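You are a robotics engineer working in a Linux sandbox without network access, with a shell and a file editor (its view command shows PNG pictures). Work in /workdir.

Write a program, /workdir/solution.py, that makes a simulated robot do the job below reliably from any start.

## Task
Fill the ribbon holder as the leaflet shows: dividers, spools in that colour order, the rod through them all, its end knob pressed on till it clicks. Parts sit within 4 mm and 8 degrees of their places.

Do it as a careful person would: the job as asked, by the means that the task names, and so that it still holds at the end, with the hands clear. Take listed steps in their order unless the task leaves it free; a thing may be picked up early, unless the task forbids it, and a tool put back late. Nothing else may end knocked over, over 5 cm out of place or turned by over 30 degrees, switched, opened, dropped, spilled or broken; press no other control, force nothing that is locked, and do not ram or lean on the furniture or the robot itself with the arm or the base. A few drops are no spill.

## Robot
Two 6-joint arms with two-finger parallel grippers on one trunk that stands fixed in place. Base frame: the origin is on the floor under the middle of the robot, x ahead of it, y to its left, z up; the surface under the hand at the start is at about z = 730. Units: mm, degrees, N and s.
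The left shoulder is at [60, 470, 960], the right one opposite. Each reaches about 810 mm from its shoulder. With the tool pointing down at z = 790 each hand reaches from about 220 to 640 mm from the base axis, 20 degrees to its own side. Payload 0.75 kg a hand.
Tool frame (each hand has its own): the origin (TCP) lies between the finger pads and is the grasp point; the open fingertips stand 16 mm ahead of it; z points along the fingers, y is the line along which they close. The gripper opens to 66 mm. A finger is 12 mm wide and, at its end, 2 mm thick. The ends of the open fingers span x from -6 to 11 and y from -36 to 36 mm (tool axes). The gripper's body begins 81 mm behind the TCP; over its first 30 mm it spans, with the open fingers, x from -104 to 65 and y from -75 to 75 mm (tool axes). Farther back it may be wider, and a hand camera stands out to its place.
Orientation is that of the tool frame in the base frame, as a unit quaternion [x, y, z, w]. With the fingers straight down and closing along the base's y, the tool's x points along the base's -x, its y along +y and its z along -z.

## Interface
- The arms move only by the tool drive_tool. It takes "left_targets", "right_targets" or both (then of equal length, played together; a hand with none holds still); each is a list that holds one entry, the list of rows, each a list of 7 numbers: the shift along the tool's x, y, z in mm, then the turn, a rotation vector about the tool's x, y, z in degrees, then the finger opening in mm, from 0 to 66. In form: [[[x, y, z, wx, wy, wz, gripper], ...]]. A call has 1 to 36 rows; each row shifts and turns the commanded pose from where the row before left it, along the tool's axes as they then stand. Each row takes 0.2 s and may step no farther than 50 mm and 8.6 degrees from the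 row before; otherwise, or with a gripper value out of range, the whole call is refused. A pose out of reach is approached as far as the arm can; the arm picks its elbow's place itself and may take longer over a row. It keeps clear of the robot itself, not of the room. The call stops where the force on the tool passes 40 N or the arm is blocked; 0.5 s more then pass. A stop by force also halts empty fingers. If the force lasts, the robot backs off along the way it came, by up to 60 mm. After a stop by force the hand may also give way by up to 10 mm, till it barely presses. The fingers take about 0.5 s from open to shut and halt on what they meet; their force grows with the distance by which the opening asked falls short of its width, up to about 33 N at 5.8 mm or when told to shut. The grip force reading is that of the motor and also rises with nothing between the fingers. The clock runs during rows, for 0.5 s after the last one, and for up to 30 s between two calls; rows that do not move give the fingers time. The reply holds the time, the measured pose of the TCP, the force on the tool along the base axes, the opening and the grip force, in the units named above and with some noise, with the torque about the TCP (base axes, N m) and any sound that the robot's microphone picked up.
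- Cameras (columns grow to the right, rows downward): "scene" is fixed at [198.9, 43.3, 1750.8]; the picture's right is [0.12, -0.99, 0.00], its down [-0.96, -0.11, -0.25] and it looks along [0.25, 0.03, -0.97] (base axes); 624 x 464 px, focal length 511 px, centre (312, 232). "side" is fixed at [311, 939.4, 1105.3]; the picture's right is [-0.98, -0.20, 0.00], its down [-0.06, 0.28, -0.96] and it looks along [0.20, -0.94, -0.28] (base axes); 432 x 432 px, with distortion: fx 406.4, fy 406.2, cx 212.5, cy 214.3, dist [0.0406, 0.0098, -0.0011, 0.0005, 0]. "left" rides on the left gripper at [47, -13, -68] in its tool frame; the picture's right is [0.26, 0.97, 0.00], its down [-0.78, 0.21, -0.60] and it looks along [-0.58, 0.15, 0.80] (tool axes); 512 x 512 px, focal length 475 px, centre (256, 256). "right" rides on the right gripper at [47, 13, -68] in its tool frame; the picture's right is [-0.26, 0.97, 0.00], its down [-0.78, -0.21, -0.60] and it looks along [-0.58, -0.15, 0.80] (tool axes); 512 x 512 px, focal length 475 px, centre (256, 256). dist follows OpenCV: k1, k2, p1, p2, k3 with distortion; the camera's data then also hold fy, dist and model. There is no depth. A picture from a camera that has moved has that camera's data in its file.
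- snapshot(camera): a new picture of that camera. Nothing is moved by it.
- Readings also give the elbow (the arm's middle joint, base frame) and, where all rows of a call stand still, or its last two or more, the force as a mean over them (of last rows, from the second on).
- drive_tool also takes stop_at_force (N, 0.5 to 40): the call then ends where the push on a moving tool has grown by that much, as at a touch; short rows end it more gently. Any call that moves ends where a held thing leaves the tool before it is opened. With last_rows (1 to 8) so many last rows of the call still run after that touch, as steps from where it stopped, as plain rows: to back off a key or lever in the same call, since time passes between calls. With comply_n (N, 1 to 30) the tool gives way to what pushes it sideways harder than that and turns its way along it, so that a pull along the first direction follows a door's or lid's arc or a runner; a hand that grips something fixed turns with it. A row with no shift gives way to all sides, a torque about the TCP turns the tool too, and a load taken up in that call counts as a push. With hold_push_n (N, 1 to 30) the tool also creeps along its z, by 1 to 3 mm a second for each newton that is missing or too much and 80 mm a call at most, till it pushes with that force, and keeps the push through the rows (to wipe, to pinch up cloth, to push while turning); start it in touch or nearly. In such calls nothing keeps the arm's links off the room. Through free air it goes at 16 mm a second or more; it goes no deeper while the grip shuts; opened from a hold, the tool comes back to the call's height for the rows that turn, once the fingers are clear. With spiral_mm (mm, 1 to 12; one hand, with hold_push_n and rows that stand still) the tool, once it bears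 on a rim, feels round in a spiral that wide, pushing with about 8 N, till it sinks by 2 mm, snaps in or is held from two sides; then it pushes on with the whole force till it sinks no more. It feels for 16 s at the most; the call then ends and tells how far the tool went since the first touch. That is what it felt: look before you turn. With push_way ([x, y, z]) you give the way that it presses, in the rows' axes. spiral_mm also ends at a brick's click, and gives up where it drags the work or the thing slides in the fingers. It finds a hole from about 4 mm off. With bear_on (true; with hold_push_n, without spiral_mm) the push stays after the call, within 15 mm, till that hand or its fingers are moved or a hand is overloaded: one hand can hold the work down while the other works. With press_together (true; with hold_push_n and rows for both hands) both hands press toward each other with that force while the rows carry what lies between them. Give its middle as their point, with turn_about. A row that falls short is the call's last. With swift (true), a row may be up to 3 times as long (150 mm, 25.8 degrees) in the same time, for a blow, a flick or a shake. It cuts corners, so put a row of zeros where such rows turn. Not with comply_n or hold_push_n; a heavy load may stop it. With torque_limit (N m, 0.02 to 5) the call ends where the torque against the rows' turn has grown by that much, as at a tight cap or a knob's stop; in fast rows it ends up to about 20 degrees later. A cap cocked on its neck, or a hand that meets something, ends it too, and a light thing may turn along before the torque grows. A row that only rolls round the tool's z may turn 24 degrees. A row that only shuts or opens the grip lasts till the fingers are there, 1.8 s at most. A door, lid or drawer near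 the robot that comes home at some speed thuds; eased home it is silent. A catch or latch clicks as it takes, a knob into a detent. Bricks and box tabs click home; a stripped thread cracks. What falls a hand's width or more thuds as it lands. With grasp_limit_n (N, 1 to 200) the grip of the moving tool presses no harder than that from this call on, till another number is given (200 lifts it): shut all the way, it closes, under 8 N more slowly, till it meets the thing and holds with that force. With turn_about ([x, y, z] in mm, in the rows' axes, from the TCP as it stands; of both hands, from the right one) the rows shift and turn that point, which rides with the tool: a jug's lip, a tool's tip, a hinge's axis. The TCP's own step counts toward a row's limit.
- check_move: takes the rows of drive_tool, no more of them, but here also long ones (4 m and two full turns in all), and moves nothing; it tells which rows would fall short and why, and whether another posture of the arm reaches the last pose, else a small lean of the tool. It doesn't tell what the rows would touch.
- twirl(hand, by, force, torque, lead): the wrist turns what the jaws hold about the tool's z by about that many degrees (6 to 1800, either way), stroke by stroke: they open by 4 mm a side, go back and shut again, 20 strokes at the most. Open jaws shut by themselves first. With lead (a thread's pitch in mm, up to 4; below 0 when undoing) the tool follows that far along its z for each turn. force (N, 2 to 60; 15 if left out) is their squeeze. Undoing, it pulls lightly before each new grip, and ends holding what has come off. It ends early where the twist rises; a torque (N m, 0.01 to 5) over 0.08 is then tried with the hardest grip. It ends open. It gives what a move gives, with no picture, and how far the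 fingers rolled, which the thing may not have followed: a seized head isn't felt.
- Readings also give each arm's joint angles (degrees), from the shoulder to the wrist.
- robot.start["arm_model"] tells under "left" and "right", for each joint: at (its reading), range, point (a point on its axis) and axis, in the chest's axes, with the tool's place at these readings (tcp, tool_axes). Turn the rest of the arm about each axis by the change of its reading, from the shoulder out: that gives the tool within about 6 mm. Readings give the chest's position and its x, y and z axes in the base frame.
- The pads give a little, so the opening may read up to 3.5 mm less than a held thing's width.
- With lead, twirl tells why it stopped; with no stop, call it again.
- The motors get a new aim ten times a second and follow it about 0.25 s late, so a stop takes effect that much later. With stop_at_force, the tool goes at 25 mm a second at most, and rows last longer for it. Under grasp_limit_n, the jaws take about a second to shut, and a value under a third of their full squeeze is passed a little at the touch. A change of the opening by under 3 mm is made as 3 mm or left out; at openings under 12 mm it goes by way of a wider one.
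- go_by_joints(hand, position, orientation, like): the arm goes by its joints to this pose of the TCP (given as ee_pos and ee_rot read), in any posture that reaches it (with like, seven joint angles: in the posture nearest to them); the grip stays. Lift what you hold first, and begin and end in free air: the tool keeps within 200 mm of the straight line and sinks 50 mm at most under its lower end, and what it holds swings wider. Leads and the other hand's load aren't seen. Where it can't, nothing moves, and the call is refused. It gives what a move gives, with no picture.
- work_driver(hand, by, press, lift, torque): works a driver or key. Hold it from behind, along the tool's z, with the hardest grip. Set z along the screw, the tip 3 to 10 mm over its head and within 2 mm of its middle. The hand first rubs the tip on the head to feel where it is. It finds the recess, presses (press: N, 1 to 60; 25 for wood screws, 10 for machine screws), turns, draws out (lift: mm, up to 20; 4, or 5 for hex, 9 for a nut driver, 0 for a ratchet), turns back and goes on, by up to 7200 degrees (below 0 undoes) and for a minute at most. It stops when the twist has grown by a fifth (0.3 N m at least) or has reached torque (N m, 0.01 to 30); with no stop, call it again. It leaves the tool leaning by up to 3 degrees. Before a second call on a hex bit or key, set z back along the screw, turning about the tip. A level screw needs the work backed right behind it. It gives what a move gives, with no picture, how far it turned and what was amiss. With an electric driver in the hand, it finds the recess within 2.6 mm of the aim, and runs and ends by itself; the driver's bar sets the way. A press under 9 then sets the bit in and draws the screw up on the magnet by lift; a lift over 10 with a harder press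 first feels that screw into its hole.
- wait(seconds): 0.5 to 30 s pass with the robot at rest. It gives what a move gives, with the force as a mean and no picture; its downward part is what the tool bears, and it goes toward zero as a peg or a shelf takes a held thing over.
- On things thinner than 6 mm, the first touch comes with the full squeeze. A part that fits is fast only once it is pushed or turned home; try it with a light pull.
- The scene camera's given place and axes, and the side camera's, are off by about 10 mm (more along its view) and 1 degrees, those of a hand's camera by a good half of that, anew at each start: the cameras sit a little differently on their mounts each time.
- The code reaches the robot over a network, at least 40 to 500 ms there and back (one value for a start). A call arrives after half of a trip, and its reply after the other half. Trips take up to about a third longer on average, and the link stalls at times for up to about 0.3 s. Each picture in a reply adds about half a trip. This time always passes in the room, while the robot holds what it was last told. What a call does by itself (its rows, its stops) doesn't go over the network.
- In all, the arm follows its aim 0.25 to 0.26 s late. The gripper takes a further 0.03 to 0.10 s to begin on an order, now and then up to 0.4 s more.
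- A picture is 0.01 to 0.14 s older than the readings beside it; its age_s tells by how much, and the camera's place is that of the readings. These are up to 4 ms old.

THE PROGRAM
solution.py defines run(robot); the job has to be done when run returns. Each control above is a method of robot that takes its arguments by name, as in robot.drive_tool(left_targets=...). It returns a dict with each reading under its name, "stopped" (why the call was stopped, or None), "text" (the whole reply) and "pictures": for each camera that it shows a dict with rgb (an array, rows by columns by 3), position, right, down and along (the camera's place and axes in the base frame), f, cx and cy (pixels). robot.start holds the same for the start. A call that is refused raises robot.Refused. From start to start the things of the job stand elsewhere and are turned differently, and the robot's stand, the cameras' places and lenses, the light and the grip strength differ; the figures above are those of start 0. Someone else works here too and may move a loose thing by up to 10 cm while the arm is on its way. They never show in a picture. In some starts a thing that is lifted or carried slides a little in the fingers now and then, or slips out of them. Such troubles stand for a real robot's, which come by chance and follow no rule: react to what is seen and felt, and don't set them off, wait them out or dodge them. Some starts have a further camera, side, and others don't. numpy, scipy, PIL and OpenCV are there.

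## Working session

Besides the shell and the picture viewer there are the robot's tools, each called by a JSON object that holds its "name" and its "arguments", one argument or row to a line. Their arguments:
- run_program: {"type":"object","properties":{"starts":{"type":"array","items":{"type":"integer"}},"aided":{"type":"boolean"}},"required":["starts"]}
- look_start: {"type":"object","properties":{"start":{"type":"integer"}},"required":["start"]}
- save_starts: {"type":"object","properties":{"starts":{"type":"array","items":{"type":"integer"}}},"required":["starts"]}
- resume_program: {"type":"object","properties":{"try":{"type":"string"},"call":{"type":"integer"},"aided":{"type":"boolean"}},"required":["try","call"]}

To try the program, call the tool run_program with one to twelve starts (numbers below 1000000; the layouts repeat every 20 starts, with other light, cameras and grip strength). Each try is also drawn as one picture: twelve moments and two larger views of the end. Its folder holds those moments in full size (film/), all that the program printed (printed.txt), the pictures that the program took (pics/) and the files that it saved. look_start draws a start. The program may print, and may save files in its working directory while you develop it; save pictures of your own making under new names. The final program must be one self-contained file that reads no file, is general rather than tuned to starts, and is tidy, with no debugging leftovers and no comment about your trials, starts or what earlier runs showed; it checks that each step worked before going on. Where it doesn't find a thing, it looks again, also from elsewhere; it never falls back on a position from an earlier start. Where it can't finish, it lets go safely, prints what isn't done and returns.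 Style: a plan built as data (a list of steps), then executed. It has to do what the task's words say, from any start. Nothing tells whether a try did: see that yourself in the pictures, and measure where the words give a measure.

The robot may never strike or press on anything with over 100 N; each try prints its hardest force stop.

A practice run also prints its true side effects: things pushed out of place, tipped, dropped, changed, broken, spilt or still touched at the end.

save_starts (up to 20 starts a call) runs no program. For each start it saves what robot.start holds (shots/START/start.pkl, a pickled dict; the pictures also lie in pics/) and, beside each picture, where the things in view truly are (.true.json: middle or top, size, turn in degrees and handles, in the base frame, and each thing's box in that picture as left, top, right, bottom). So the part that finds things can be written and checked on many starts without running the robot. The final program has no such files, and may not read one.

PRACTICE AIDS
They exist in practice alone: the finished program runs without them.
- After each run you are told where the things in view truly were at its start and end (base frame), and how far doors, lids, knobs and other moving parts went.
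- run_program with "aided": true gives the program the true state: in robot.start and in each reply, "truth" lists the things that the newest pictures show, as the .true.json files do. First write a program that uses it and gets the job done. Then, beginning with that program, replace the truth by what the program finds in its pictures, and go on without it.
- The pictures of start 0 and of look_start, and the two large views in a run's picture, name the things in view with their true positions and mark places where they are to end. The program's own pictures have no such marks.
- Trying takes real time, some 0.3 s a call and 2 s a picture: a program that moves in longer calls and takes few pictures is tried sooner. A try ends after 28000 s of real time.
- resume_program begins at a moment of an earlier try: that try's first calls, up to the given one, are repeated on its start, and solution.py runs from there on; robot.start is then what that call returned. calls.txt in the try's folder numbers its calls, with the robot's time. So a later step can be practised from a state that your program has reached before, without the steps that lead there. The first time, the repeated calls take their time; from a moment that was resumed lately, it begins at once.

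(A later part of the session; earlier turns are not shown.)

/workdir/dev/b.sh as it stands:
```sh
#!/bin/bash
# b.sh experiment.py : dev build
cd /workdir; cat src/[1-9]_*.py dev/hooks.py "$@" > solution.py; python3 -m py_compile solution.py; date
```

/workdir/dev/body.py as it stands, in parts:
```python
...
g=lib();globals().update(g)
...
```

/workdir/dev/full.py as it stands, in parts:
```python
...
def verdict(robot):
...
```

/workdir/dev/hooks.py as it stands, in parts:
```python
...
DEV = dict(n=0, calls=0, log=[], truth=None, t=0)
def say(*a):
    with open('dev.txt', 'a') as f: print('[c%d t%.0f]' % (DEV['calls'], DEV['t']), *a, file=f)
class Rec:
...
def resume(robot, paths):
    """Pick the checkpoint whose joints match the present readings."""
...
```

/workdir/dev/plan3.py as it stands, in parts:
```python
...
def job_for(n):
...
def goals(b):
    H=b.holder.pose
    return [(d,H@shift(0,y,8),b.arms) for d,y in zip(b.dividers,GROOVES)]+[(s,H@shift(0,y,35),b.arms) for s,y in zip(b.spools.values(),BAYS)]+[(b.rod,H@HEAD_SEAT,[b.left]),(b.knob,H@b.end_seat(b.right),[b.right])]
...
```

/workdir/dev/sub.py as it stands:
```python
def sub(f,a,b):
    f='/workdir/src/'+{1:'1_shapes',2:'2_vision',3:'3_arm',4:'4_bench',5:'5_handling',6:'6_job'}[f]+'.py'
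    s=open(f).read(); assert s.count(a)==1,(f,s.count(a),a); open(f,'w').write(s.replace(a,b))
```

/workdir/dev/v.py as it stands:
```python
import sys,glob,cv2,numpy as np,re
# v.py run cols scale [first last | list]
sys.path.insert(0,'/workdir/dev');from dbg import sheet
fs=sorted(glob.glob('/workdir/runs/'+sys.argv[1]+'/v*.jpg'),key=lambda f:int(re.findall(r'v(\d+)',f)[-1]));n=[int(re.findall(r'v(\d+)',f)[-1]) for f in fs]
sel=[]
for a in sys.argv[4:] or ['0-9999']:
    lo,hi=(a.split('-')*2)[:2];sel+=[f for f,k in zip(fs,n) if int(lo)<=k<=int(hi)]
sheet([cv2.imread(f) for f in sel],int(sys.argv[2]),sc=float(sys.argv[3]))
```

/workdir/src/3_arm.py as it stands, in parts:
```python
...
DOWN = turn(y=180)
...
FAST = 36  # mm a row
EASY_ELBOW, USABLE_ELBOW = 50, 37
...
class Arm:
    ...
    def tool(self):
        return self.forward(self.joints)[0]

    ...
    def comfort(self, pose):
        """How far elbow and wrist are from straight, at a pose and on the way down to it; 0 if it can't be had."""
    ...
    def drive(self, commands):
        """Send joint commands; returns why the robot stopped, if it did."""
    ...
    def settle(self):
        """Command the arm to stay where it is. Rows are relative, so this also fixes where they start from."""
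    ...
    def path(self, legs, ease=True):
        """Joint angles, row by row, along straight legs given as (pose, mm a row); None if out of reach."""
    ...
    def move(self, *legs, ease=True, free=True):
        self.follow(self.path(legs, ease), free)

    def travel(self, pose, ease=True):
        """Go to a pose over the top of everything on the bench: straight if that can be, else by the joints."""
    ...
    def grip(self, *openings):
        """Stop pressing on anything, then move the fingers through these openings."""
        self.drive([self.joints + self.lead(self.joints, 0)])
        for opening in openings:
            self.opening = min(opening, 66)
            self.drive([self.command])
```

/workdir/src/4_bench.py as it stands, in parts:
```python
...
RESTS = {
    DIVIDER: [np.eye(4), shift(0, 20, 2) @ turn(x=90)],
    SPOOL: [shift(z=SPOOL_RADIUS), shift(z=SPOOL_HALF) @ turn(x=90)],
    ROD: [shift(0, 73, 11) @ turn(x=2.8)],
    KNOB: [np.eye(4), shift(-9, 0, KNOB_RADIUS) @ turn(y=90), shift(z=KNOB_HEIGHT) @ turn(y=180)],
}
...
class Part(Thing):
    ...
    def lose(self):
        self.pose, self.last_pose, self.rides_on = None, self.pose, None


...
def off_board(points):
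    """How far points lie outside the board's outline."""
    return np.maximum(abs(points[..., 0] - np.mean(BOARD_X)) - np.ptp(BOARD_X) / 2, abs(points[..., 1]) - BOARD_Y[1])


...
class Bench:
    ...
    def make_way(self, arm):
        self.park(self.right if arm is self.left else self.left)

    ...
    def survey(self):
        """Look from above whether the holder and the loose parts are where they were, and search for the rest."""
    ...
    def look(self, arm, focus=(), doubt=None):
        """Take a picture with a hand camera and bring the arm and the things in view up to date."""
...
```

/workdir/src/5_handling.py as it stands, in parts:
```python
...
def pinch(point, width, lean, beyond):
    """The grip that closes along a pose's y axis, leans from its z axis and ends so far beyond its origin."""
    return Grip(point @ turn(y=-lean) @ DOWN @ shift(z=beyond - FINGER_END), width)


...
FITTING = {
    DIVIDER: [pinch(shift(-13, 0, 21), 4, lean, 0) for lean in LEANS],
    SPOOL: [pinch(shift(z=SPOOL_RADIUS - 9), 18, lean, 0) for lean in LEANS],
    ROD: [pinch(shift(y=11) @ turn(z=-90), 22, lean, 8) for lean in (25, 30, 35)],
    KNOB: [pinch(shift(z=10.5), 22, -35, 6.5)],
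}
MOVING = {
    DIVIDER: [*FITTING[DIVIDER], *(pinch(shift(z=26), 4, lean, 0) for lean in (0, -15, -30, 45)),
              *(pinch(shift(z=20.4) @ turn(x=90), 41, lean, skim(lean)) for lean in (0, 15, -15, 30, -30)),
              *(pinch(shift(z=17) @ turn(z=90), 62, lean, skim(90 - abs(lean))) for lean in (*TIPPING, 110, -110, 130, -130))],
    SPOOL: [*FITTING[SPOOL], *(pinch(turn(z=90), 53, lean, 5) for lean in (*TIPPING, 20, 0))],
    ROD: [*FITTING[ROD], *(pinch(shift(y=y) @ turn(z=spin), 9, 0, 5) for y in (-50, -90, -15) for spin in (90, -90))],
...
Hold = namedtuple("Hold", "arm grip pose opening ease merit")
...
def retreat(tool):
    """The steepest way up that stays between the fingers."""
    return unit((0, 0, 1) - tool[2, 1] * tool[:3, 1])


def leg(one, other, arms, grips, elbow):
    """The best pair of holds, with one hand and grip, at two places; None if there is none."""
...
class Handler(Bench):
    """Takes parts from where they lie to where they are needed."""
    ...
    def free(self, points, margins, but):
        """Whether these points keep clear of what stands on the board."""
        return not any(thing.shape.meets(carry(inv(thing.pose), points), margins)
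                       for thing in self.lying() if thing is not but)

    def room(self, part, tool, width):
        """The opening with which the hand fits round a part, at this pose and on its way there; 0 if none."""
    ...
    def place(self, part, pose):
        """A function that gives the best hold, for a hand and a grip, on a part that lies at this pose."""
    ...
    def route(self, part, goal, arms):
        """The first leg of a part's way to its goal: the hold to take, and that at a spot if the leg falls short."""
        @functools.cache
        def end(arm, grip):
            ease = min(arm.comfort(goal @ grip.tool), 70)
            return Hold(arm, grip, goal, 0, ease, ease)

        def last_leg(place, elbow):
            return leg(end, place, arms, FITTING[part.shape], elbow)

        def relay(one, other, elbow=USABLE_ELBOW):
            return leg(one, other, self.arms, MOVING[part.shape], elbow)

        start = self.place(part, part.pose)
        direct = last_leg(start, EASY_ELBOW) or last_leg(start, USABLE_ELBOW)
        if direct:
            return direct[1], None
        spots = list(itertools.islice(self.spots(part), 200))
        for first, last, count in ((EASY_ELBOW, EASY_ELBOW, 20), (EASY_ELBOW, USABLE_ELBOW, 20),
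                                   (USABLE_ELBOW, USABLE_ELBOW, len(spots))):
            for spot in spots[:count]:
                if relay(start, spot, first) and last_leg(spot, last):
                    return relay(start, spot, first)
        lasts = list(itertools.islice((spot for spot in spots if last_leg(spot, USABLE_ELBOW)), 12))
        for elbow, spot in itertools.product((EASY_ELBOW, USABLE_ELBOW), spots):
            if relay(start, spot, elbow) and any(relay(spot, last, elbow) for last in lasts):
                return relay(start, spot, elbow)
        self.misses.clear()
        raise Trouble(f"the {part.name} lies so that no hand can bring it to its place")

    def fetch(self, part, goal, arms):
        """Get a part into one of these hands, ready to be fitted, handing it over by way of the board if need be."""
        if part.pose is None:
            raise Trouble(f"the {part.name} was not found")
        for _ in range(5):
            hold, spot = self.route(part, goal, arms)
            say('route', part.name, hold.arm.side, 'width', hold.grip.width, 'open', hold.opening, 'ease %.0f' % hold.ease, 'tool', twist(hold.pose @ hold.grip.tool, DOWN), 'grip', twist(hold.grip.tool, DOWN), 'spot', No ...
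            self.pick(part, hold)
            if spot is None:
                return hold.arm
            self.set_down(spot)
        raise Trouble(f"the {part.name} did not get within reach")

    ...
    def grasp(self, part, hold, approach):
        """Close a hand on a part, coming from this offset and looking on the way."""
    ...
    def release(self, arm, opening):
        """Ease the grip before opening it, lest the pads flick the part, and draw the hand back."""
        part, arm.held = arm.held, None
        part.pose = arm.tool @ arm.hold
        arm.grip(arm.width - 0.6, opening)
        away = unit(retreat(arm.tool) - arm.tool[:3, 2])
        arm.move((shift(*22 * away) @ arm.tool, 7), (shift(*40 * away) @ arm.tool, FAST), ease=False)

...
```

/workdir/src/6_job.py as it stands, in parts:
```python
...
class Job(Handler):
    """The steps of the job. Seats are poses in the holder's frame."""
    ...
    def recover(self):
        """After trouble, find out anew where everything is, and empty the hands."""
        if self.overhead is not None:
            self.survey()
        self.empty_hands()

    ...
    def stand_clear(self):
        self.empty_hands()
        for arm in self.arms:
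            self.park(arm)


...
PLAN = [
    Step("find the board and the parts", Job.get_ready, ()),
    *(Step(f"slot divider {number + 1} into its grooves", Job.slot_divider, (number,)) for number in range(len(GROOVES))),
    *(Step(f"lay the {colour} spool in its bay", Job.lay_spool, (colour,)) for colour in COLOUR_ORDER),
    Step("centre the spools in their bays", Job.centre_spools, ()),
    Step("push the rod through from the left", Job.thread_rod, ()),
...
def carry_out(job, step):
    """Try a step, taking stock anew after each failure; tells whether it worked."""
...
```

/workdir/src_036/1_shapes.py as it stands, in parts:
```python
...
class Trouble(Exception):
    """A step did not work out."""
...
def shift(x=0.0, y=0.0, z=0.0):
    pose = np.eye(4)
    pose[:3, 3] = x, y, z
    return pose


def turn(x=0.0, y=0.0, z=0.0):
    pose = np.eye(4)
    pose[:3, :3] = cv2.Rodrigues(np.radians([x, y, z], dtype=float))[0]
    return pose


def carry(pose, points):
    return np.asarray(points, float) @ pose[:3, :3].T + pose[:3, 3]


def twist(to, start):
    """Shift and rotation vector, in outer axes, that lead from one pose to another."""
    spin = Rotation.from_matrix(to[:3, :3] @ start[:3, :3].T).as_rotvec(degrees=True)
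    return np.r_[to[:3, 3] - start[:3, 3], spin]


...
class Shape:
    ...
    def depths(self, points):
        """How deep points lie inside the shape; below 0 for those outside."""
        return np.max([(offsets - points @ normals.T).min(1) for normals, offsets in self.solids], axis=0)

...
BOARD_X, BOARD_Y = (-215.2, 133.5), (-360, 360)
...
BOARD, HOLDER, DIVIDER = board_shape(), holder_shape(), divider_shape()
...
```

```bash
cd /workdir && cat > dev/flat3.py <<'EOF'
import sys;sys.path.insert(0,'/workdir/dev');from plan3 import *
# map: for a flat divider at x,y how many of 12 yaws allow (a) any grip, (b) a tipping grip
n=int(sys.argv[1]);b,h=job_for(n);G=goals(b)
for k in range(3): G[k][0].pose=G[k][1]
p,goal,arms=G[3]
gs=MOVING[DIVIDER];flat=[g for g in gs if g.width>10];tip=[g for g in flat if g.width==62 and 29<np.degrees(np.arccos(-g.tool[2,2]))<61]
print(n,h,len(flat),len(tip))
for x in (100,40,-20,-50,-110,-165,-180,-200):
    row=[]
    for y in range(-300,201,50):
        a=t=f=0
        for yaw in range(0,360,30):
            p.pose=shift(x,y)@turn(z=yaw)@RESTS[DIVIDER][1];pts=carry(p.pose,p.shape.points)
            if not b.free(pts,np.full(len(pts),1.),p): continue
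            f+=1;pl=b.place(p,p.pose)
            a+=any(pl(arm,g).ease for arm in b.arms for g in flat);t+=any(pl(arm,g).ease for arm in b.arms for g in tip)
        row.append('%2d/%2d/%2d'%(t,a,f) if f else '        ')
    print('%4d'%x,' '.join(row))
print('    ',' '.join('%8d'%y for y in range(-300,201,50)))
EOF
(python3 dev/flat3.py 1 > tmp/f1.txt &  python3 dev/flat3.py 4 > tmp/f2.txt; wait); cat tmp/f1.txt tmp/f2.txt; grep -rn "TRUNK" dev/*.py | head -5; ls dev
```

```text
1 [440.0, 172.0, 767.0] 21 7
 100  2/10/10  1/ 9/10  2/ 7/10  5/10/12  1/ 9/12  1/10/12  2/12/12  2/12/12  4/12/12  5/12/12  9/12/12
  40                             1/ 2/ 2  0/ 3/ 4                             2/ 4/ 4  7/12/12 11/12/12
 -20  2/10/10  1/10/10  1/10/10  2/12/12  0/ 1/ 2                             1/ 2/ 2  6/12/12 11/12/12
 -50  1/ 4/ 4  0/ 4/ 4  0/ 4/ 4  0/ 4/ 4  0/ 1/ 1                             2/ 6/ 6  7/12/12 12/12/12
-110                                                        3/12/12           4/ 7/ 7  1/ 1/ 1  5/12/12
-165  0/ 2/ 2  0/ 2/ 2  0/ 2/ 2  0/ 2/ 2  0/ 2/ 2  2/10/10  5/12/12  2/12/12  3/12/12  0/ 2/ 4  0/ 4/12
-180  0/11/12  0/10/12  0/10/12  0/10/12  0/10/12  4/12/12  6/12/12  6/12/12  4/12/12  1/ 9/10  1/12/12
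-200  1/ 9/12  1/ 9/12  1/ 9/12  1/ 9/12  1/ 9/12  3/12/12  3/12/12  5/11/12  5/10/12  3/10/12  5/10/12
         -300     -250     -200     -150     -100      -50        0       50      100      150      200
4 [540.0, 122.0, 767.0] 21 7
 100  1/ 7/10  1/ 5/10  0/ 0/10  0/ 0/12  0/ 0/12  0/ 0/12  0/ 0/12  0/ 0/12  1/ 8/12  3/12/12  5/12/12
  40                             0/ 0/ 2  0/ 0/ 4                             1/ 4/ 4  5/12/12  7/12/12
 -20  1/ 9/10  1/ 9/10  1/ 7/10  1/ 4/12  0/ 0/ 2                             1/ 2/ 2  5/12/12  8/12/12
 -50  0/ 4/ 4  0/ 4/ 4  0/ 4/ 4  0/ 2/ 4  0/ 0/ 1                             2/ 6/ 6  7/12/12 11/12/12
-110                                                        4/12/12           4/12/12  1/ 1/ 1  5/12/12
-165  1/ 2/ 2  1/ 2/ 2  1/ 2/ 2  1/ 2/ 2  1/ 2/ 2  2/10/10  9/12/12  8/12/12  6/12/12  0/ 3/ 4  3/10/12
-180  5/12/12  4/12/12  4/12/12  3/12/12  3/12/12  7/12/12 10/12/12 10/12/12  9/12/12  3/10/10  5/12/12
-200  6/12/12  6/12/12  6/12/12  5/12/12  4/12/12  8/12/12  9/12/12 11/12/12 11/12/12  9/12/12 11/12/12
         -300     -250     -200     -150     -100      -50        0       50      100      150      200
b.sh
base0.py
base1.py
body.py
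bundle.py
bundle2.py
bundle3.py
cal.py
cal2.py
common.py
dbg.py
e1.py
e10.py
e11.py
e12.py
e13.py
e14.py
e15.py
e16.py
e17.py
e18.py
e2.py
e3.py
e4.py
e5.py
e6.py
e7.py
e8.py
e9.py
fing.py
flat.py
flat2.py
flat3.py
full.py
geo.py
held.py
held2.py
hooks.py
j1.py
j2.py
j3.py
j4.py
j5.py
jl.py
kn1.py
kn2.py
knob.py
mont.py
par.json
par2.json
par3.json
plan.py
plan2.py
plan3.py
plan4.py
press_log.py
pull.py
reach.py
rel.py
stiff.py
sub.py
sum.sh
v.py
v0.py
zoom.py
```

```bash
cd /workdir && cat > dev/flat4.py <<'EOF'
import sys;sys.path.insert(0,'/workdir/dev');from plan3 import *
n=int(sys.argv[1]);b,h=job_for(n);G=goals(b)
for k in range(3): G[k][0].pose=G[k][1]
p,goal,arms=G[3];gs=MOVING[DIVIDER]
hold,spot=b.route(p,goal,arms)
lean=lambda g:round(np.degrees(np.arccos(-g.tool[2,2])))
for side in (1,-1):
    p.pose=spot.pose@shift(0,-2*side,2)@turn(x=90*side);pl=b.place(p,p.pose)
    print('start',[(arm.side[0],g.width,lean(g),round(pl(arm,g).ease)) for arm in b.arms for g in gs if pl(arm,g).ease])
    spots=list(b.spots(p));print(len(spots))
    end=lambda arm,g:Hold(arm,g,goal,0,min(arm.comfort(goal@g.tool),70),0)
    lasts=[(i,s) for i,s in enumerate(spots[:400]) if leg(end,s,arms,FITTING[DIVIDER],USABLE_ELBOW)]
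    print('lasts',[i for i,s in lasts][:30])
    print('tippable lasts',[(i,[(a.side[0],lean(g)) for a in b.arms for g in gs if g.width==62 and lean(g)<62 and s(a,g).ease]) for i,s in lasts[:30]])
    print('reachable',[i for i,s in enumerate(spots[:400]) if leg(pl,s,b.arms,gs,USABLE_ELBOW)][:30])
EOF
python3 dev/flat4.py 1 | cut -c1-900; cat dev/body.py | head -30
```

```text
start []
862
lasts [1, 3, 5, 6, 8, 9, 10, 12, 13, 14, 15, 17, 18, 19, 20, 22, 23, 24, 25, 26, 28, 29, 31, 32, 33, 34, 35, 36, 38, 39]
tippable lasts [(1, []), (3, []), (5, []), (6, [('l', 45), ('l', 45), ('l', 40)]), (8, []), (9, []), (10, []), (12, []), (13, [('l', 45), ('l', 40)]), (14, []), (15, []), (17, []), (18, []), (19, []), (20, []), (22, []), (23, [('l', 45), ('l', 40), ('r', 45), ('r', 45), ('r', 40)]), (24, []), (25, []), (26, []), (28, []), (29, [('r', 50), ('r', 45), ('r', 40)]), (31, [('l', 40)]), (32, []), (33, []), (34, [('l', 45), ('l', 45), ('l', 40)]), (35, [('l', 45), ('l', 40)]), (36, []), (38, []), (39, [('l', 45), ('l', 40), ('r', 50), ('r', 45), ('r', 45), ('r', 55), ('r', 40)])]
reachable []
start []
862
lasts [1, 3, 5, 6, 8, 9, 10, 12, 13, 14, 15, 17, 18, 19, 20, 22, 23, 24, 25, 26, 28, 29, 31, 32, 33, 34, 35, 36, 38, 39]
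tippable lasts [(1, []), (3, []), (5, []), (6, [('l', 45), ('l', 45), ('l', 40)]), (8, []), (9, []), (10, []), (12, []), (13, [('l', 45), ('l', 40)]), (14, []), (15, []), (17, []), (18, []), (19, []), (20, []), (22, []), (23, [('l', 45), ('l', 40), ('r', 45), ('r', 45), ('r', 40)]), (24, []), (25, []), (26, []), (28, []), (29, [('r', 50), ('r', 45), ('r', 40)]), (31, [('l', 40)]), (32, []), (33, []), (34, [('l', 45), ('l', 45), ('l', 40)]), (35, [('l', 45), ('l', 40)]), (36, []), (38, []), (39, [('l', 45), ('l', 40), ('r', 50), ('r', 45), ('r', 45), ('r', 55), ('r', 40)])]
reachable []
import sys;sys.path.insert(0,'/workdir/dev');from dbg import *
import re
g=lib();globals().update(g)
O=pickle.load(open('runs/024_start14/out.pkl','rb'))
print({re.sub(r'row \d+: ','',m) for o in O for m in re.findall(r'\((row \d+: [^;]*);',o['text'])})
st=pickle.load(open('shots/14/start.pkl','rb'));CH={s:Chain(st,s) for s in('left','right')}
B=[];G=[]
for o in O:
    m=re.search(r'\(row (\d+): the arm would meet the robot.s body; short by ([\d.]+) mm',o['text'])
    if m and int(m[1])>8:
        z=170-17*(int(m[1])-8)+float(m[2]);B.append((o['side'],shift(z=z)@o['pose'],o['q']))
    elif 'every row' in o['text']: G.append((o['side'],o['pose'],o['q']))
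    else: print(o['text'][:150],o['pose'][:3,3],o['q'])
print(len(B),len(G))
H=hand_points(66)
ims=[]
for name,pts in (('hand',H),('wrist',np.array([[0,0,-200.]])),('mid',np.array([[0,0,-130.]]))):
    im=np.full((500,500,3),255,np.uint8)
    for L,c in((G,(0,160,0)),(B,(0,0,255))):
        for s,T,q in L:
            p=carry(T,pts);p=p[p[:,0].argmin()];cv2.circle(im,(int(p[0]*1.5),int((1020-p[2])*1.5)),2,c,-1)
    for x in range(0,330,50):cv2.putText(im,str(x),(int(x*1.5),495),0,.4,(0,0,0))
    for z in range(700,1020,50):cv2.putText(im,str(z),(0,int((1020-z)*1.5)),0,.4,(0,0,0))
    cv2.putText(im,name,(200,15),0,.6,(0,0,0));ims.append(im)
sheet(ims,3)
pickle.dump((B,G),open('tmp/body.pkl','wb'))
```

```bash
cd /workdir && grep -l "slipped out" runs/*/dev.txt; for f in $(grep -l "slipped out" runs/03*/dev.txt | head -6); do echo $f; grep -B3 -m1 "slipped out" $f | cut -c1-230; done
```

```text
runs/021_start10/dev.txt
runs/030_start43/dev.txt
runs/034_start50/dev.txt
runs/036_start60/dev.txt
runs/030_start43/dev.txt
[c159 t314]   miss [ 0.3 -0.6  0.9 -0.1  0.1 -0.3]
[c161 t316]   gap 17.5 32.9 [-0.3  0.1  0.1  0.1 -0.   0.2]
[c162 t319]   TEXT stopped in row 6 (right hand): the held thing left the tool; the commanded pose is now the measured one ['stopped in row 6 (right hand): the held thing left the tool; the commanded pose is now the measured one']
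[c163 t320] TROUBLE lay the orange spool in its bay the orange spool slipped out of the fingers
runs/034_start50/dev.txt
[c198 t315]   miss [-0.  -0.9  1.1  0.3 -0.2 -0.3]
[c200 t318]   gap 17.4 31.8 [ 0.3  0.1  0.3 -0.1  0.1 -0. ]
[c201 t320]   TEXT stopped in row 6 (right hand): the held thing left the tool; the commanded pose is now the measured one ['stopped in row 6 (right hand): the held thing left the tool; the commanded pose is now the measured one']
[c202 t321] TROUBLE lay the purple spool in its bay the purple spool slipped out of the fingers
runs/036_start60/dev.txt
[c345 t523]   miss [ 0.6  0.4  1.3 -0.1 -0.   0.4]
[c347 t525]   gap 17.5 27.1 [-4.8 -2.7 -3.1  0.2 -0.1 -0.4]
[c348 t527]   TEXT stopped in row 6 (left hand): the held thing left the tool; the commanded pose is now the measured one ['stopped in row 6 (left hand): the held thing left the tool; the commanded pose is now the measured one']
[c349 t528] TROUBLE lay the purple spool in its bay the purple spool slipped out of the fingers
```

```bash
cd /workdir && cat > /tmp/ed.py <<'EOF'
import sys; sys.path.insert(0,'/workdir/dev')
from sub import sub
sub(5,'''        """Ease the grip before opening it, lest the pads flick the part, and draw the hand back."""
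        part, arm.held = arm.held, None
        part.pose = arm.tool @ arm.hold
        arm.grip(arm.width - 0.6, opening)
''','''        """Ease the grip and let the part come to rest between the pads, then open and draw the hand back."""
        part, arm.held = arm.held, None
        part.pose = arm.tool @ arm.hold
        arm.grip(arm.width - 0.6, *[arm.width + 2.8] * (opening > arm.width + 6), opening)
''')
sub(5,'''        """The first leg of a part's way to its goal: the hold to take, and that at a spot if the leg falls short."""''',
'''        """The first leg of a part's way to its goal: the hold to take, if any, and that at a spot on the way."""''')
sub(5,'''        self.misses.clear()
        raise Trouble(f"the {part.name} lies so that no hand can bring it to its place")
''','''        return None, None

    def drag(self, part):
        """With the shut fingertips on its top, draw a part to a place nearby where a hand can take it."""
        column = carry(part.pose, part.shape.middle) + np.outer(np.arange(60), (0, 0, 1))
        top = shift(*column[part.shape.depths(carry(inv(part.pose), column)) > -0.5].max(0))
        tools = [pinch(top @ turn(z=spin), 0, lean, -np.radians(5 * lean)).tool
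                 for lean in (0, 20, 40) for spin in range(0, 360, 45)]
        points = carry(part.pose, part.shape.points[::4]) + (0, 0, 2)
        for length, angle in itertools.product((30, 55, 80), np.radians(range(0, 360, 30))):
            step = length * np.array([np.cos(angle), np.sin(angle), 0])
            if (points + step)[:, 0].min() < BOARD_X[0] - 10 or off_board(top[:3, 3] + step) > -15 or not all(
                    self.free(points + share * step, np.full(len(points), margin), part) for share, margin in ((0.4, 0), (1, 8))):
                continue
            place = self.place(part, shift(*step) @ part.pose)
            if all(place(arm, grip).ease < EASY_ELBOW for arm in self.arms for grip in MOVING[part.shape]):
                continue
            for tool, arm in itertools.product(tools, self.arms):
                if all(self.room(part, end, 0) and arm.comfort(end) > USABLE_ELBOW for end in (tool, shift(*step) @ tool)):
                    say('DRAG', part.name, arm.side, step, twist(tool, DOWN))  #dev
                    self.make_way(arm)
                    arm.opening = 66
                    arm.travel(shift(z=25) @ tool)
                    self.look(arm)
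                    arm.grip(0)
                    arm.move((shift(z=-5) @ tool, 5), (shift(*step - (0, 0, 5)) @ tool, 8), free=False)
                    say('  dragged', twist(arm.tool, shift(*step) @ tool), arm.force)  #dev
                    arm.move((shift(z=30) @ arm.tool, 7))
                    part.pose = shift(*step) @ part.pose
                    part.lose()
                    return self.survey()
        raise Trouble(f"the {part.name} lies so that no hand can take it")
''')
sub(5,'''        if part.pose is None:
            raise Trouble(f"the {part.name} was not found")
        for _ in range(5):
            hold, spot = self.route(part, goal, arms)
''','''        for _ in range(6):
            if part.pose is None:
                raise Trouble(f"the {part.name} was not found")
            hold, spot = self.route(part, goal, arms)
            if hold is None:
                self.misses.clear()
                self.drag(part)
                continue
''')
EOF
python3 /tmp/ed.py && dev/b.sh && cat > dev/e19.py <<'EOF'

def run(robot):
    robot = Rec(robot)
    job = resume(robot, ['037_start61/cp_slot_divider2.pkl'])
    job.dividers[3].pose = shift(-178, -175) @ turn(z=60); DEV['calls'] = 160
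    job.right.held = None
    for arm in job.arms: arm.settle()
    job.dividers[3].lose()
    job.recover()
    say('OK', carry_out(job, PLAN[4]))
EOF
sed -n 156,163p runs/037_start61/calls.txt | cut -c1-150; grep CHECKPOINT runs/037_start61/dev.txt; ls runs/037_start61/*.pkl
```

```text
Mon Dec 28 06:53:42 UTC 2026
156 299.5 s drive_tool
157 301.3 s drive_tool
158 302.4 s drive_tool
159 304.2 s drive_tool
160 304.4 s snapshot
161 310.3 s drive_tool
162 311.2 s drive_tool
163 312.1 s go_by_joints
[c19 t29] CHECKPOINT get_ready
[c42 t70] CHECKPOINT slot_divider0
[c90 t169] CHECKPOINT slot_divider1
[c140 t269] CHECKPOINT slot_divider2
[c172 t328] CHECKPOINT stand_clear
runs/037_start61/cp_get_ready.pkl
runs/037_start61/cp_slot_divider0.pkl
runs/037_start61/cp_slot_divider1.pkl
runs/037_start61/cp_slot_divider2.pkl
runs/037_start61/cp_stand_clear.pkl
runs/037_start61/id166.pkl
```

```bash
cd /workdir && cat > dev/res.sh <<'EOF'
#!/bin/bash
# res.sh CHECKPOINT_PATH FIRST_STEP LAST_STEP [extra.py] : build a resume program
cd /workdir
cat > tmp/res.py <<EOT

def run(robot):
    robot = Rec(robot)
    job = resume(robot, ['$1'])
    try:
        for step in PLAN[$2:$3]:
            if not carry_out(job, step): say('FAILED', step.text); break
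        job.stand_clear(); verdict(robot)
    except Exception: say(traceback.format_exc()); print('CRASH', traceback.format_exc()[-300:])
EOT
dev/b.sh dev/full.py $4 tmp/res.py
EOF
chmod +x dev/res.sh; dev/res.sh 037_start61/cp_stand_clear.pkl 4 5
```

```text
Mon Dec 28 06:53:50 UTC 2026
```

{"name": "resume_program", "arguments": {
  "try": "037_start61",
  "call": 172,
  "aided": true
}}

```text
start 61: the program ran to its end; ended at 507 s after 84 calls; force stops 0; side effects: none; picture: runs/038_start61/film.png
truly, at the start (base frame, mm): ribbon spool middle [330.0, 25.0, 765.0], turned 0.0 degrees; ribbon spool middle [330.0, -131.0, 765.0], turned 0.0 degrees; ribbon spool middle [330.0, -79.0, 765.0], turned 0.0 degrees; ribbon spool middle [330.0, 77.0, 765.0], turned 0.0 degrees; ribbon spool middle [330.0, -27.0, 765.0], turned 0.0 degrees; divider middle [480.0, -18.0, 759.0], turned -90.0 degrees; divider middle [480.0, -58.0, 759.0], turned -90.0 degrees; divider middle [480.0, -98.0, 759.0], turned -90.0 degrees; divider middle [480.0, -138.0, 759.0], turned -90.0 degrees; spool rod middle [310.0, 374.0, 757.0], turned -179.0 degrees; end knob middle [325.0, 231.0, 748.0], turned 84.0 degrees; ribbon holder middle [440.0, 172.0, 767.0], turned -90.0 degrees; ribbon work board middle [400.0, 172.0, 744.0], turned -90.0 degrees; ribbon holder leaflet middle [722.0, 95.0, 863.0], turned -88.0 degrees
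truly, at the end (base frame, mm): ribbon spool middle [330.0, 25.0, 766.0], turned 0.0 degrees; ribbon spool middle [330.0, -131.0, 766.0], turned 0.0 degrees; ribbon spool middle [330.0, -79.0, 766.0], turned 0.0 degrees; ribbon spool middle [330.0, 77.0, 766.0], turned 0.0 degrees; ribbon spool middle [330.0, -27.0, 766.0], turned 0.0 degrees; divider middle [440.0, 212.0, 769.0], turned -90.0 degrees; divider middle [441.0, 184.0, 769.0], turned -90.0 degrees; divider middle [439.0, 156.0, 769.0], turned -89.0 degrees; divider middle [441.0, 128.0, 769.0], turned 90.0 degrees; spool rod middle [310.0, 374.0, 757.0], turned -179.0 degrees; end knob middle [325.0, 231.0, 748.0], turned 84.0 degrees; leaf pane middle [396.0, 658.0, 739.0], turned 0.0 degrees; leaf pane middle [394.0, 742.0, 739.0], turned -94.0 degrees; leaf pane middle [502.0, 646.0, 739.0], turned 144.0 degrees; leaf pane middle [495.0, 724.0, 739.0], turned 38.0 degrees; ribbon holder middle [440.0, 170.0, 767.0], turned -90.0 degrees
```

```bash
cd /workdir && cut -c1-190 runs/038_start61/dev.txt | sed -E 's/d[1-3]:[0-9]+\/[0-9.]+ //g; s/(red|orange|yellow|green|purple):[0-9]+\/[0-9.]+ //g' | head -50; python3 dev/v.py 038_start61 4 0.6
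```

```text
[c172 t334] RESUMED 037_start61/cp_stand_clear.pkl
[c172 t334] route divider 4 left width 62 open 66 ease 50 tool [-192.5 -163.8   17.1    5.3   19.5  -30. ] grip [  0.   15.1  11.5 -83.7  83.7  58.6] spot (array([-178.,   45.,    2.,   90.,
[c175 t344]   look l n806 sup0.89 dtool [ 0.2  0.9  0.5  0.4 -0.2  0.2] board:333/0.88 d4:143/0.98 
[c177 t347]   look l n574 sup0.88 dtool [-0.4 -0.8 -0.4 -0.2 -0.4 -0. ] board:261/0.81 d4:183/0.98 
[c177 t347]   miss [-1.4 -1.5 -0.   0.  -0.5 -0.1]
[c179 t349]   look l n552 sup0.86 dtool [-0.3  0.  -0.4  0.1 -0.4  0.2] board:253/0.79 d4:184/0.98 
[c179 t349]   miss [ 0.3  0.7  2.3 -0.5 -0.1 -0.1]
[c181 t350]   look l n569 sup0.87 dtool [ 0.3  0.1 -0.3 -0.3  0.3 -0.2] board:258/0.80 d4:182/0.98 
[c181 t350]   miss [-0.2 -0.2 -0.4  0.1  0.   0.2]
[c183 t353]   look l n468 sup0.87 dtool [ 0.6 -0.1 -0.3 -0.1  0.3  0.1] board:218/0.79 d4:190/0.98 
[c183 t353]   miss [ 0.3  0.6  0.5 -0.   0.5 -0.3]
[c185 t356]   gap 60.7 32.7 [-0.  -0.3 -0.5 -0.   0.1 -0.1]
[c189 t367]   look l n67 sup1.00 dtool [ 2.6  1.1 -1.  -0.   0.  -0.5] board:67/1.00 HELD 163/0.94 [ 0.4 -0.1 -0.2  0.1  0.4  0.3]
[c190 t369]   lower 2.0 [ 0.2 -0.4  2.9 -0.1 -0.  -0. ] [ 1.4 -0.7  2.9]
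[c191 t371]   lower -1.6 [-0.2 -0.8 -0.7 -0.3  0.  -0.2] [-1.7  1.5  3.4]
[c192 t372]   lower -5.2 [ 0.8 -1.8 -1.3 -0.4 -0.2 -0.3] [-7.5  9.  17.9]
[c197 t377]   look l n294 sup0.86 dtool [ 0.7 -0.9  1.1  0.2  0.5 -0.1] board:113/0.74 d4:149/0.95 rod:32/0.84 
[c197 t377]   stands [ 0.2 -0.5  0.  -0.   0.  -0. ]
[c197 t377] route divider 4 right width 62 open 66 ease 50 tool [-177.2   12.5   15.2   35.   -35.3   84.6] grip [  0.   13.2  30.2 -35.2  35.2  84.9] spot (array([-178.,    0.,    0.,    0.
[c205 t402]   look r n320 sup0.83 dtool [-0.8 -2.2 -6.4 -0.7 -0.9  0.1] board:159/0.81 d4:68/0.90 rod:38/0.74 knob:55/0.89 
[c207 t405]   look r n382 sup0.86 dtool [ 0.5  1.2 -0.4  0.1  0.1  0.1] board:149/0.75 d4:191/0.97 rod:31/0.74 knob:11/1.00 
[c207 t405]   miss [-1.5  0.4  1.9 -0.4 -0.3 -0.3]
[c209 t407]   look r n352 sup0.87 dtool [-0.2  0.6 -0.5 -0.   0.1 -0. ] board:140/0.76 d4:183/0.98 rod:28/0.80 
[c209 t407]   miss [-1.3  0.8 -0.  -0.5 -0.3 -0.1]
[c211 t410]   gap 60.7 32.6 [-2.5 -0.  -1.8 -0.1 -0.1 -0.2]
[c216 t427]   look r n107 sup0.79 dtool [ 0.8  5.2  4.9 -0.2  0.1  0.2] board:95/0.76 knob:12/1.00 HELD 181/0.95 [-0.4 -0.1 -1.1  0.1 -0.3  0.2]
[c217 t429]   lower 2.0 [ 0.2  0.5  3.2  0.1 -0.   0.1] [0.3 0.2 1.7]
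[c218 t430]   lower -1.3 [ 0.3 -0.1  0.4 -0.3  0.2 -0.2] [-3.6 -8.1  5.9]
[c219 t432]   lower -4.1 [ 0.5  1.9  0.5  0.4  0.1 -0. ] [ 0.8 -0.1  5.4]
[c224 t437]   look r n313 sup0.85 dtool [-0.2  2.4 -0.6  0.   0.1  0. ] board:148/0.76 d4:135/0.94 knob:16/1.00 
[c224 t437]   stands [-0.7  2.8  0.   0.   0.   0.1]
[c224 t437] route divider 4 left width 4 open 32 ease 70 tool [-162.4    4.7   36.8  -15.7   -0.  -179.3] grip [-15.8   0.   36.8   0.  -10.    0. ] spot None
[c233 t462]   look l n145 sup0.75 dtool [ 1.9  0.5 -2.5 -0.2 -0.8  0. ] board:21/1.00 d4:124/0.71 
[c235 t465]   look l n188 sup0.82 dtool [-1.2  0.1  0.4  0.2 -0.1 -0.1] board:21/1.00 d4:167/0.79 
[c235 t465]   miss [-1.7 -0.2 -0.5  0.2  0.1 -0.2]
[c237 t467]   gap 2.9 32.9 [ 1.1  0.2  0.2 -0.2  0.1 -0.1]
[c242 t484]   look l n320 sup0.94 dtool [-4.7 -1.1  1.1 -0.2  0.7 -0.3] board:31/0.97 holder:289/0.93 HELD 64/0.96 [ 1.1  0.4 -0.4 -1.1 -0.7  0.1]
[c242 t484]   over [-7.3 -1.5 10.4  0.7  0.  -0.7] hold [ 1.1  0.4 -0.4 -1.1 -0.7  0.1]
[c243 t487]   PECK (0, 0) [ 0.2  0.1 -3.4 -0.3 -0.1 -0.1] [-0.3 -2.2  2.4]
[c244 t488]   lower -1.0 [ 1.2 -0.7 -0.9 -0.1  0.1 -0.1] [-3.5  4.1  1.6]
[c245 t490]   lower 2.0 [-0.7 -0.   1.7  0.1  0.3 -0.1] [-0.2  0.2  2.3]
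[c246 t491]   lower -1.0 [ 0.1 -0.7  1.1 -0.1  0.1  0. ] [-0.3 -0.3  6.3]
[c253 t501]   look l n956 sup0.88 dtool [-1.   0.9  0.1 -0.2 -0.5  0.3] board:188/0.71 holder:768/0.93 d4:116/0.90 
[c253 t501] SEATED divider 4 [-0.3 -0.6  2.6 -0.2 -1.3 -0.3] holder [-0.3 -1.7  0.8  0.   0.   0.6]
[c253 t501] CHECKPOINT slot_divider3
[c256 t506] VERDICT div 4.2 spool 271.5 spool y [-137.  -160.7 -184.4 -208.1 -231.9] x [-119.4 -124.8 -130.2 -135.6 -141. ] rod [-108.3  216.5  757. ] knob [-108.3   72.7  748. ] tilts [90, 
```

View /workdir/tmp/a.png

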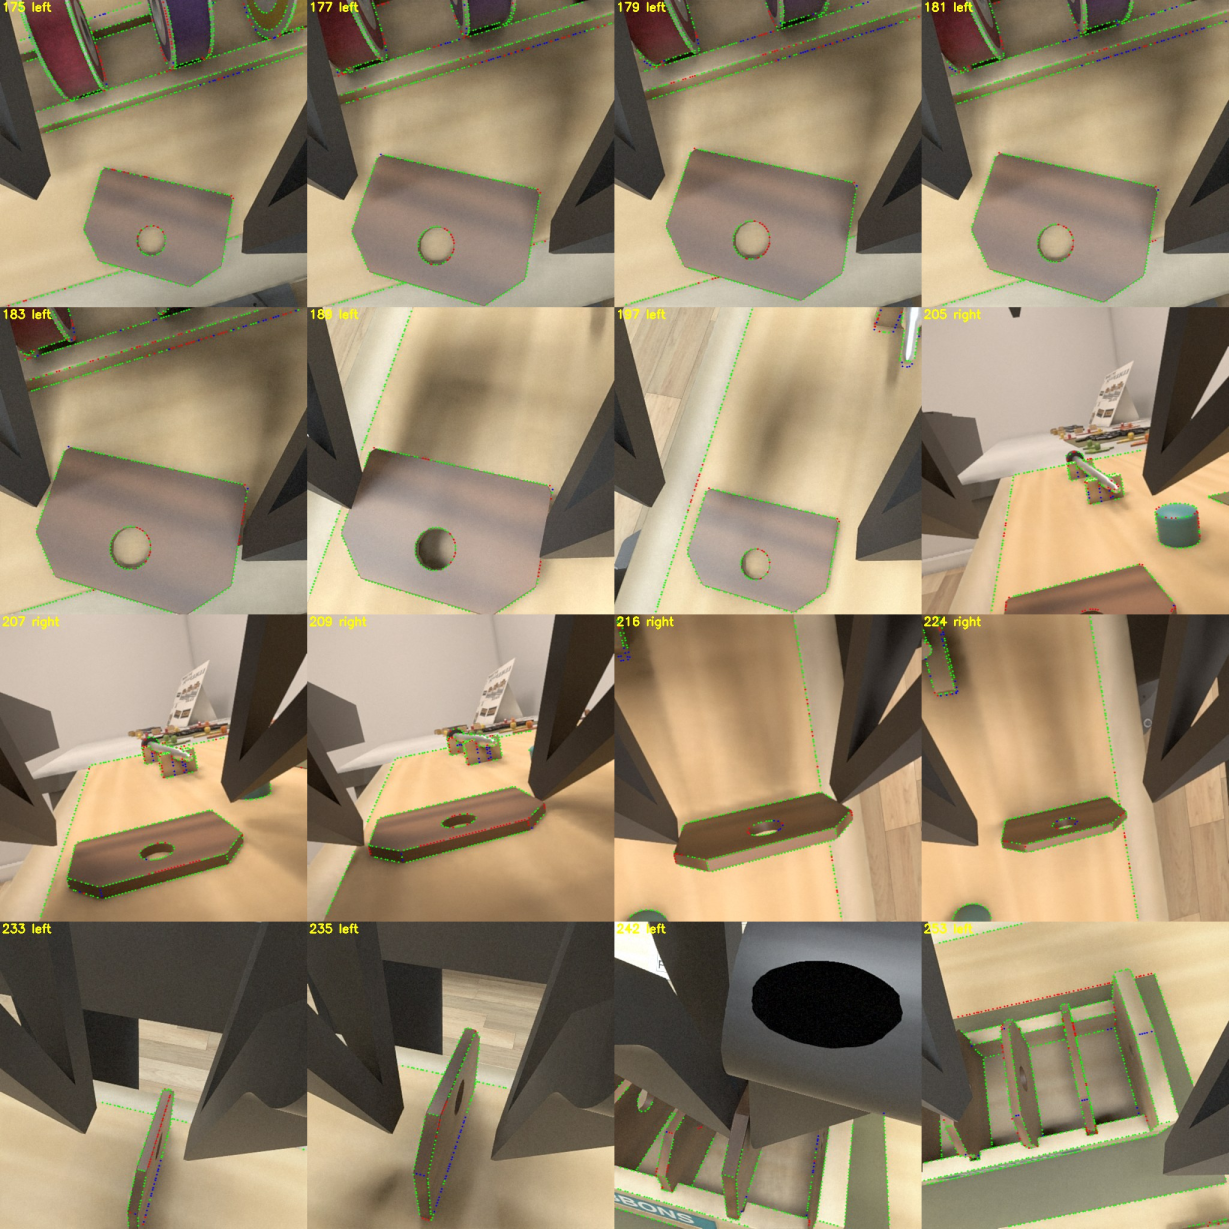

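```bash
cd /workdir && cat > dev/inject.py <<'EOF'

INJ = dict(rng=None, plan={})
_pick = Handler.pick
def pick(self, part, hold):
    plan = INJ['plan'].get(part.name)
    if not plan or plan.pop(0) is None: return _pick(self, part, hold)
    arm = hold.arm; h = INJ['rng'].uniform(*INJ['h'])
    self.make_way(arm)
    self.grasp(part, hold, 40 * retreat(hold.pose @ hold.grip.tool))
    part.rides_on = None
    side = INJ['rng'].normal(size=3) * [1, 1, 0] * h / 12
    arm.move((shift(*min(h, 20) * retreat(arm.tool)) @ arm.tool, 7), (shift(*h * retreat(arm.tool) + side) @ arm.tool, FAST), ease=False)
    say('INJECT', part.name, 'h %.0f' % h)
    arm.held = None; arm.opening = min(arm.width + 12, 66); arm.drive([arm.command])
    arm.opening = 0; arm.held = part; arm.drive([arm.command])
Handler.pick = pick
def run(robot):
    robot = Rec(robot)
    rng = INJ['rng'] = np.random.default_rng(int(abs(robot.start['left_ee_pos'][0]) * 10) + SEED); INJ['h'] = HEIGHTS
    job = Job(robot)
    for part in job.parts:
        if rng.random() < SHARE[part.shape]: INJ['plan'][part.name] = [None, 1] if rng.random() < 0.35 and part.shape is DIVIDER else [1]
    try:
        failed = False
        for step in PLAN[:STEPS]:
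            if failed and step.action not in (Job.slot_divider, Job.lay_spool): break
            if not carry_out(job, step):
                failed = True; say('FAILED', step.text); print('FAILED', step.text); carry_out(job, PLAN[-1])
        job.stand_clear(); verdict(robot)
    except Exception: say(traceback.format_exc()); print('CRASH', traceback.format_exc()[-300:])
EOF
echo "SEED=0; HEIGHTS=(15,60); STEPS=99; SHARE={DIVIDER:0.7,SPOOL:0.5,ROD:1,KNOB:1}; print=lambda *a:None" > tmp/cfg.py
cat > dev/sum2.sh <<'EOF'
#!/bin/bash
# sum2.sh RUN : what became of injected drops
cd /workdir
for d in $(ls -dv runs/$1_*); do echo "== $d"
grep -E "INJECT|TROUBLE|LOCATE|DRAG|FAILED|Error|VERDICT|heard: [^s]|route .* width (62|41|53|9) " $d/dev.txt | grep -v "slipped out" | sed -E "s/ t[0-9]+\]/]/; s/, tilts.*//; s/ spool y.*//; s/ tool \[.*//; s/TROUBLE .* (grooves|bay|left|clicks) the/T/; s/LOCATE ([a-z0-9 ]*) \[[^]]*\]/L \1/; s/ +/ /g; s/TEXT None//" | cut -c1-100 | tr '\n' ';' | cut -c1-${2:-2500}; echo
done
EOF
chmod +x dev/sum2.sh; dev/b.sh dev/full.py tmp/cfg.py dev/inject.py
```

```text
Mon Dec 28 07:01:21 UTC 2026
```

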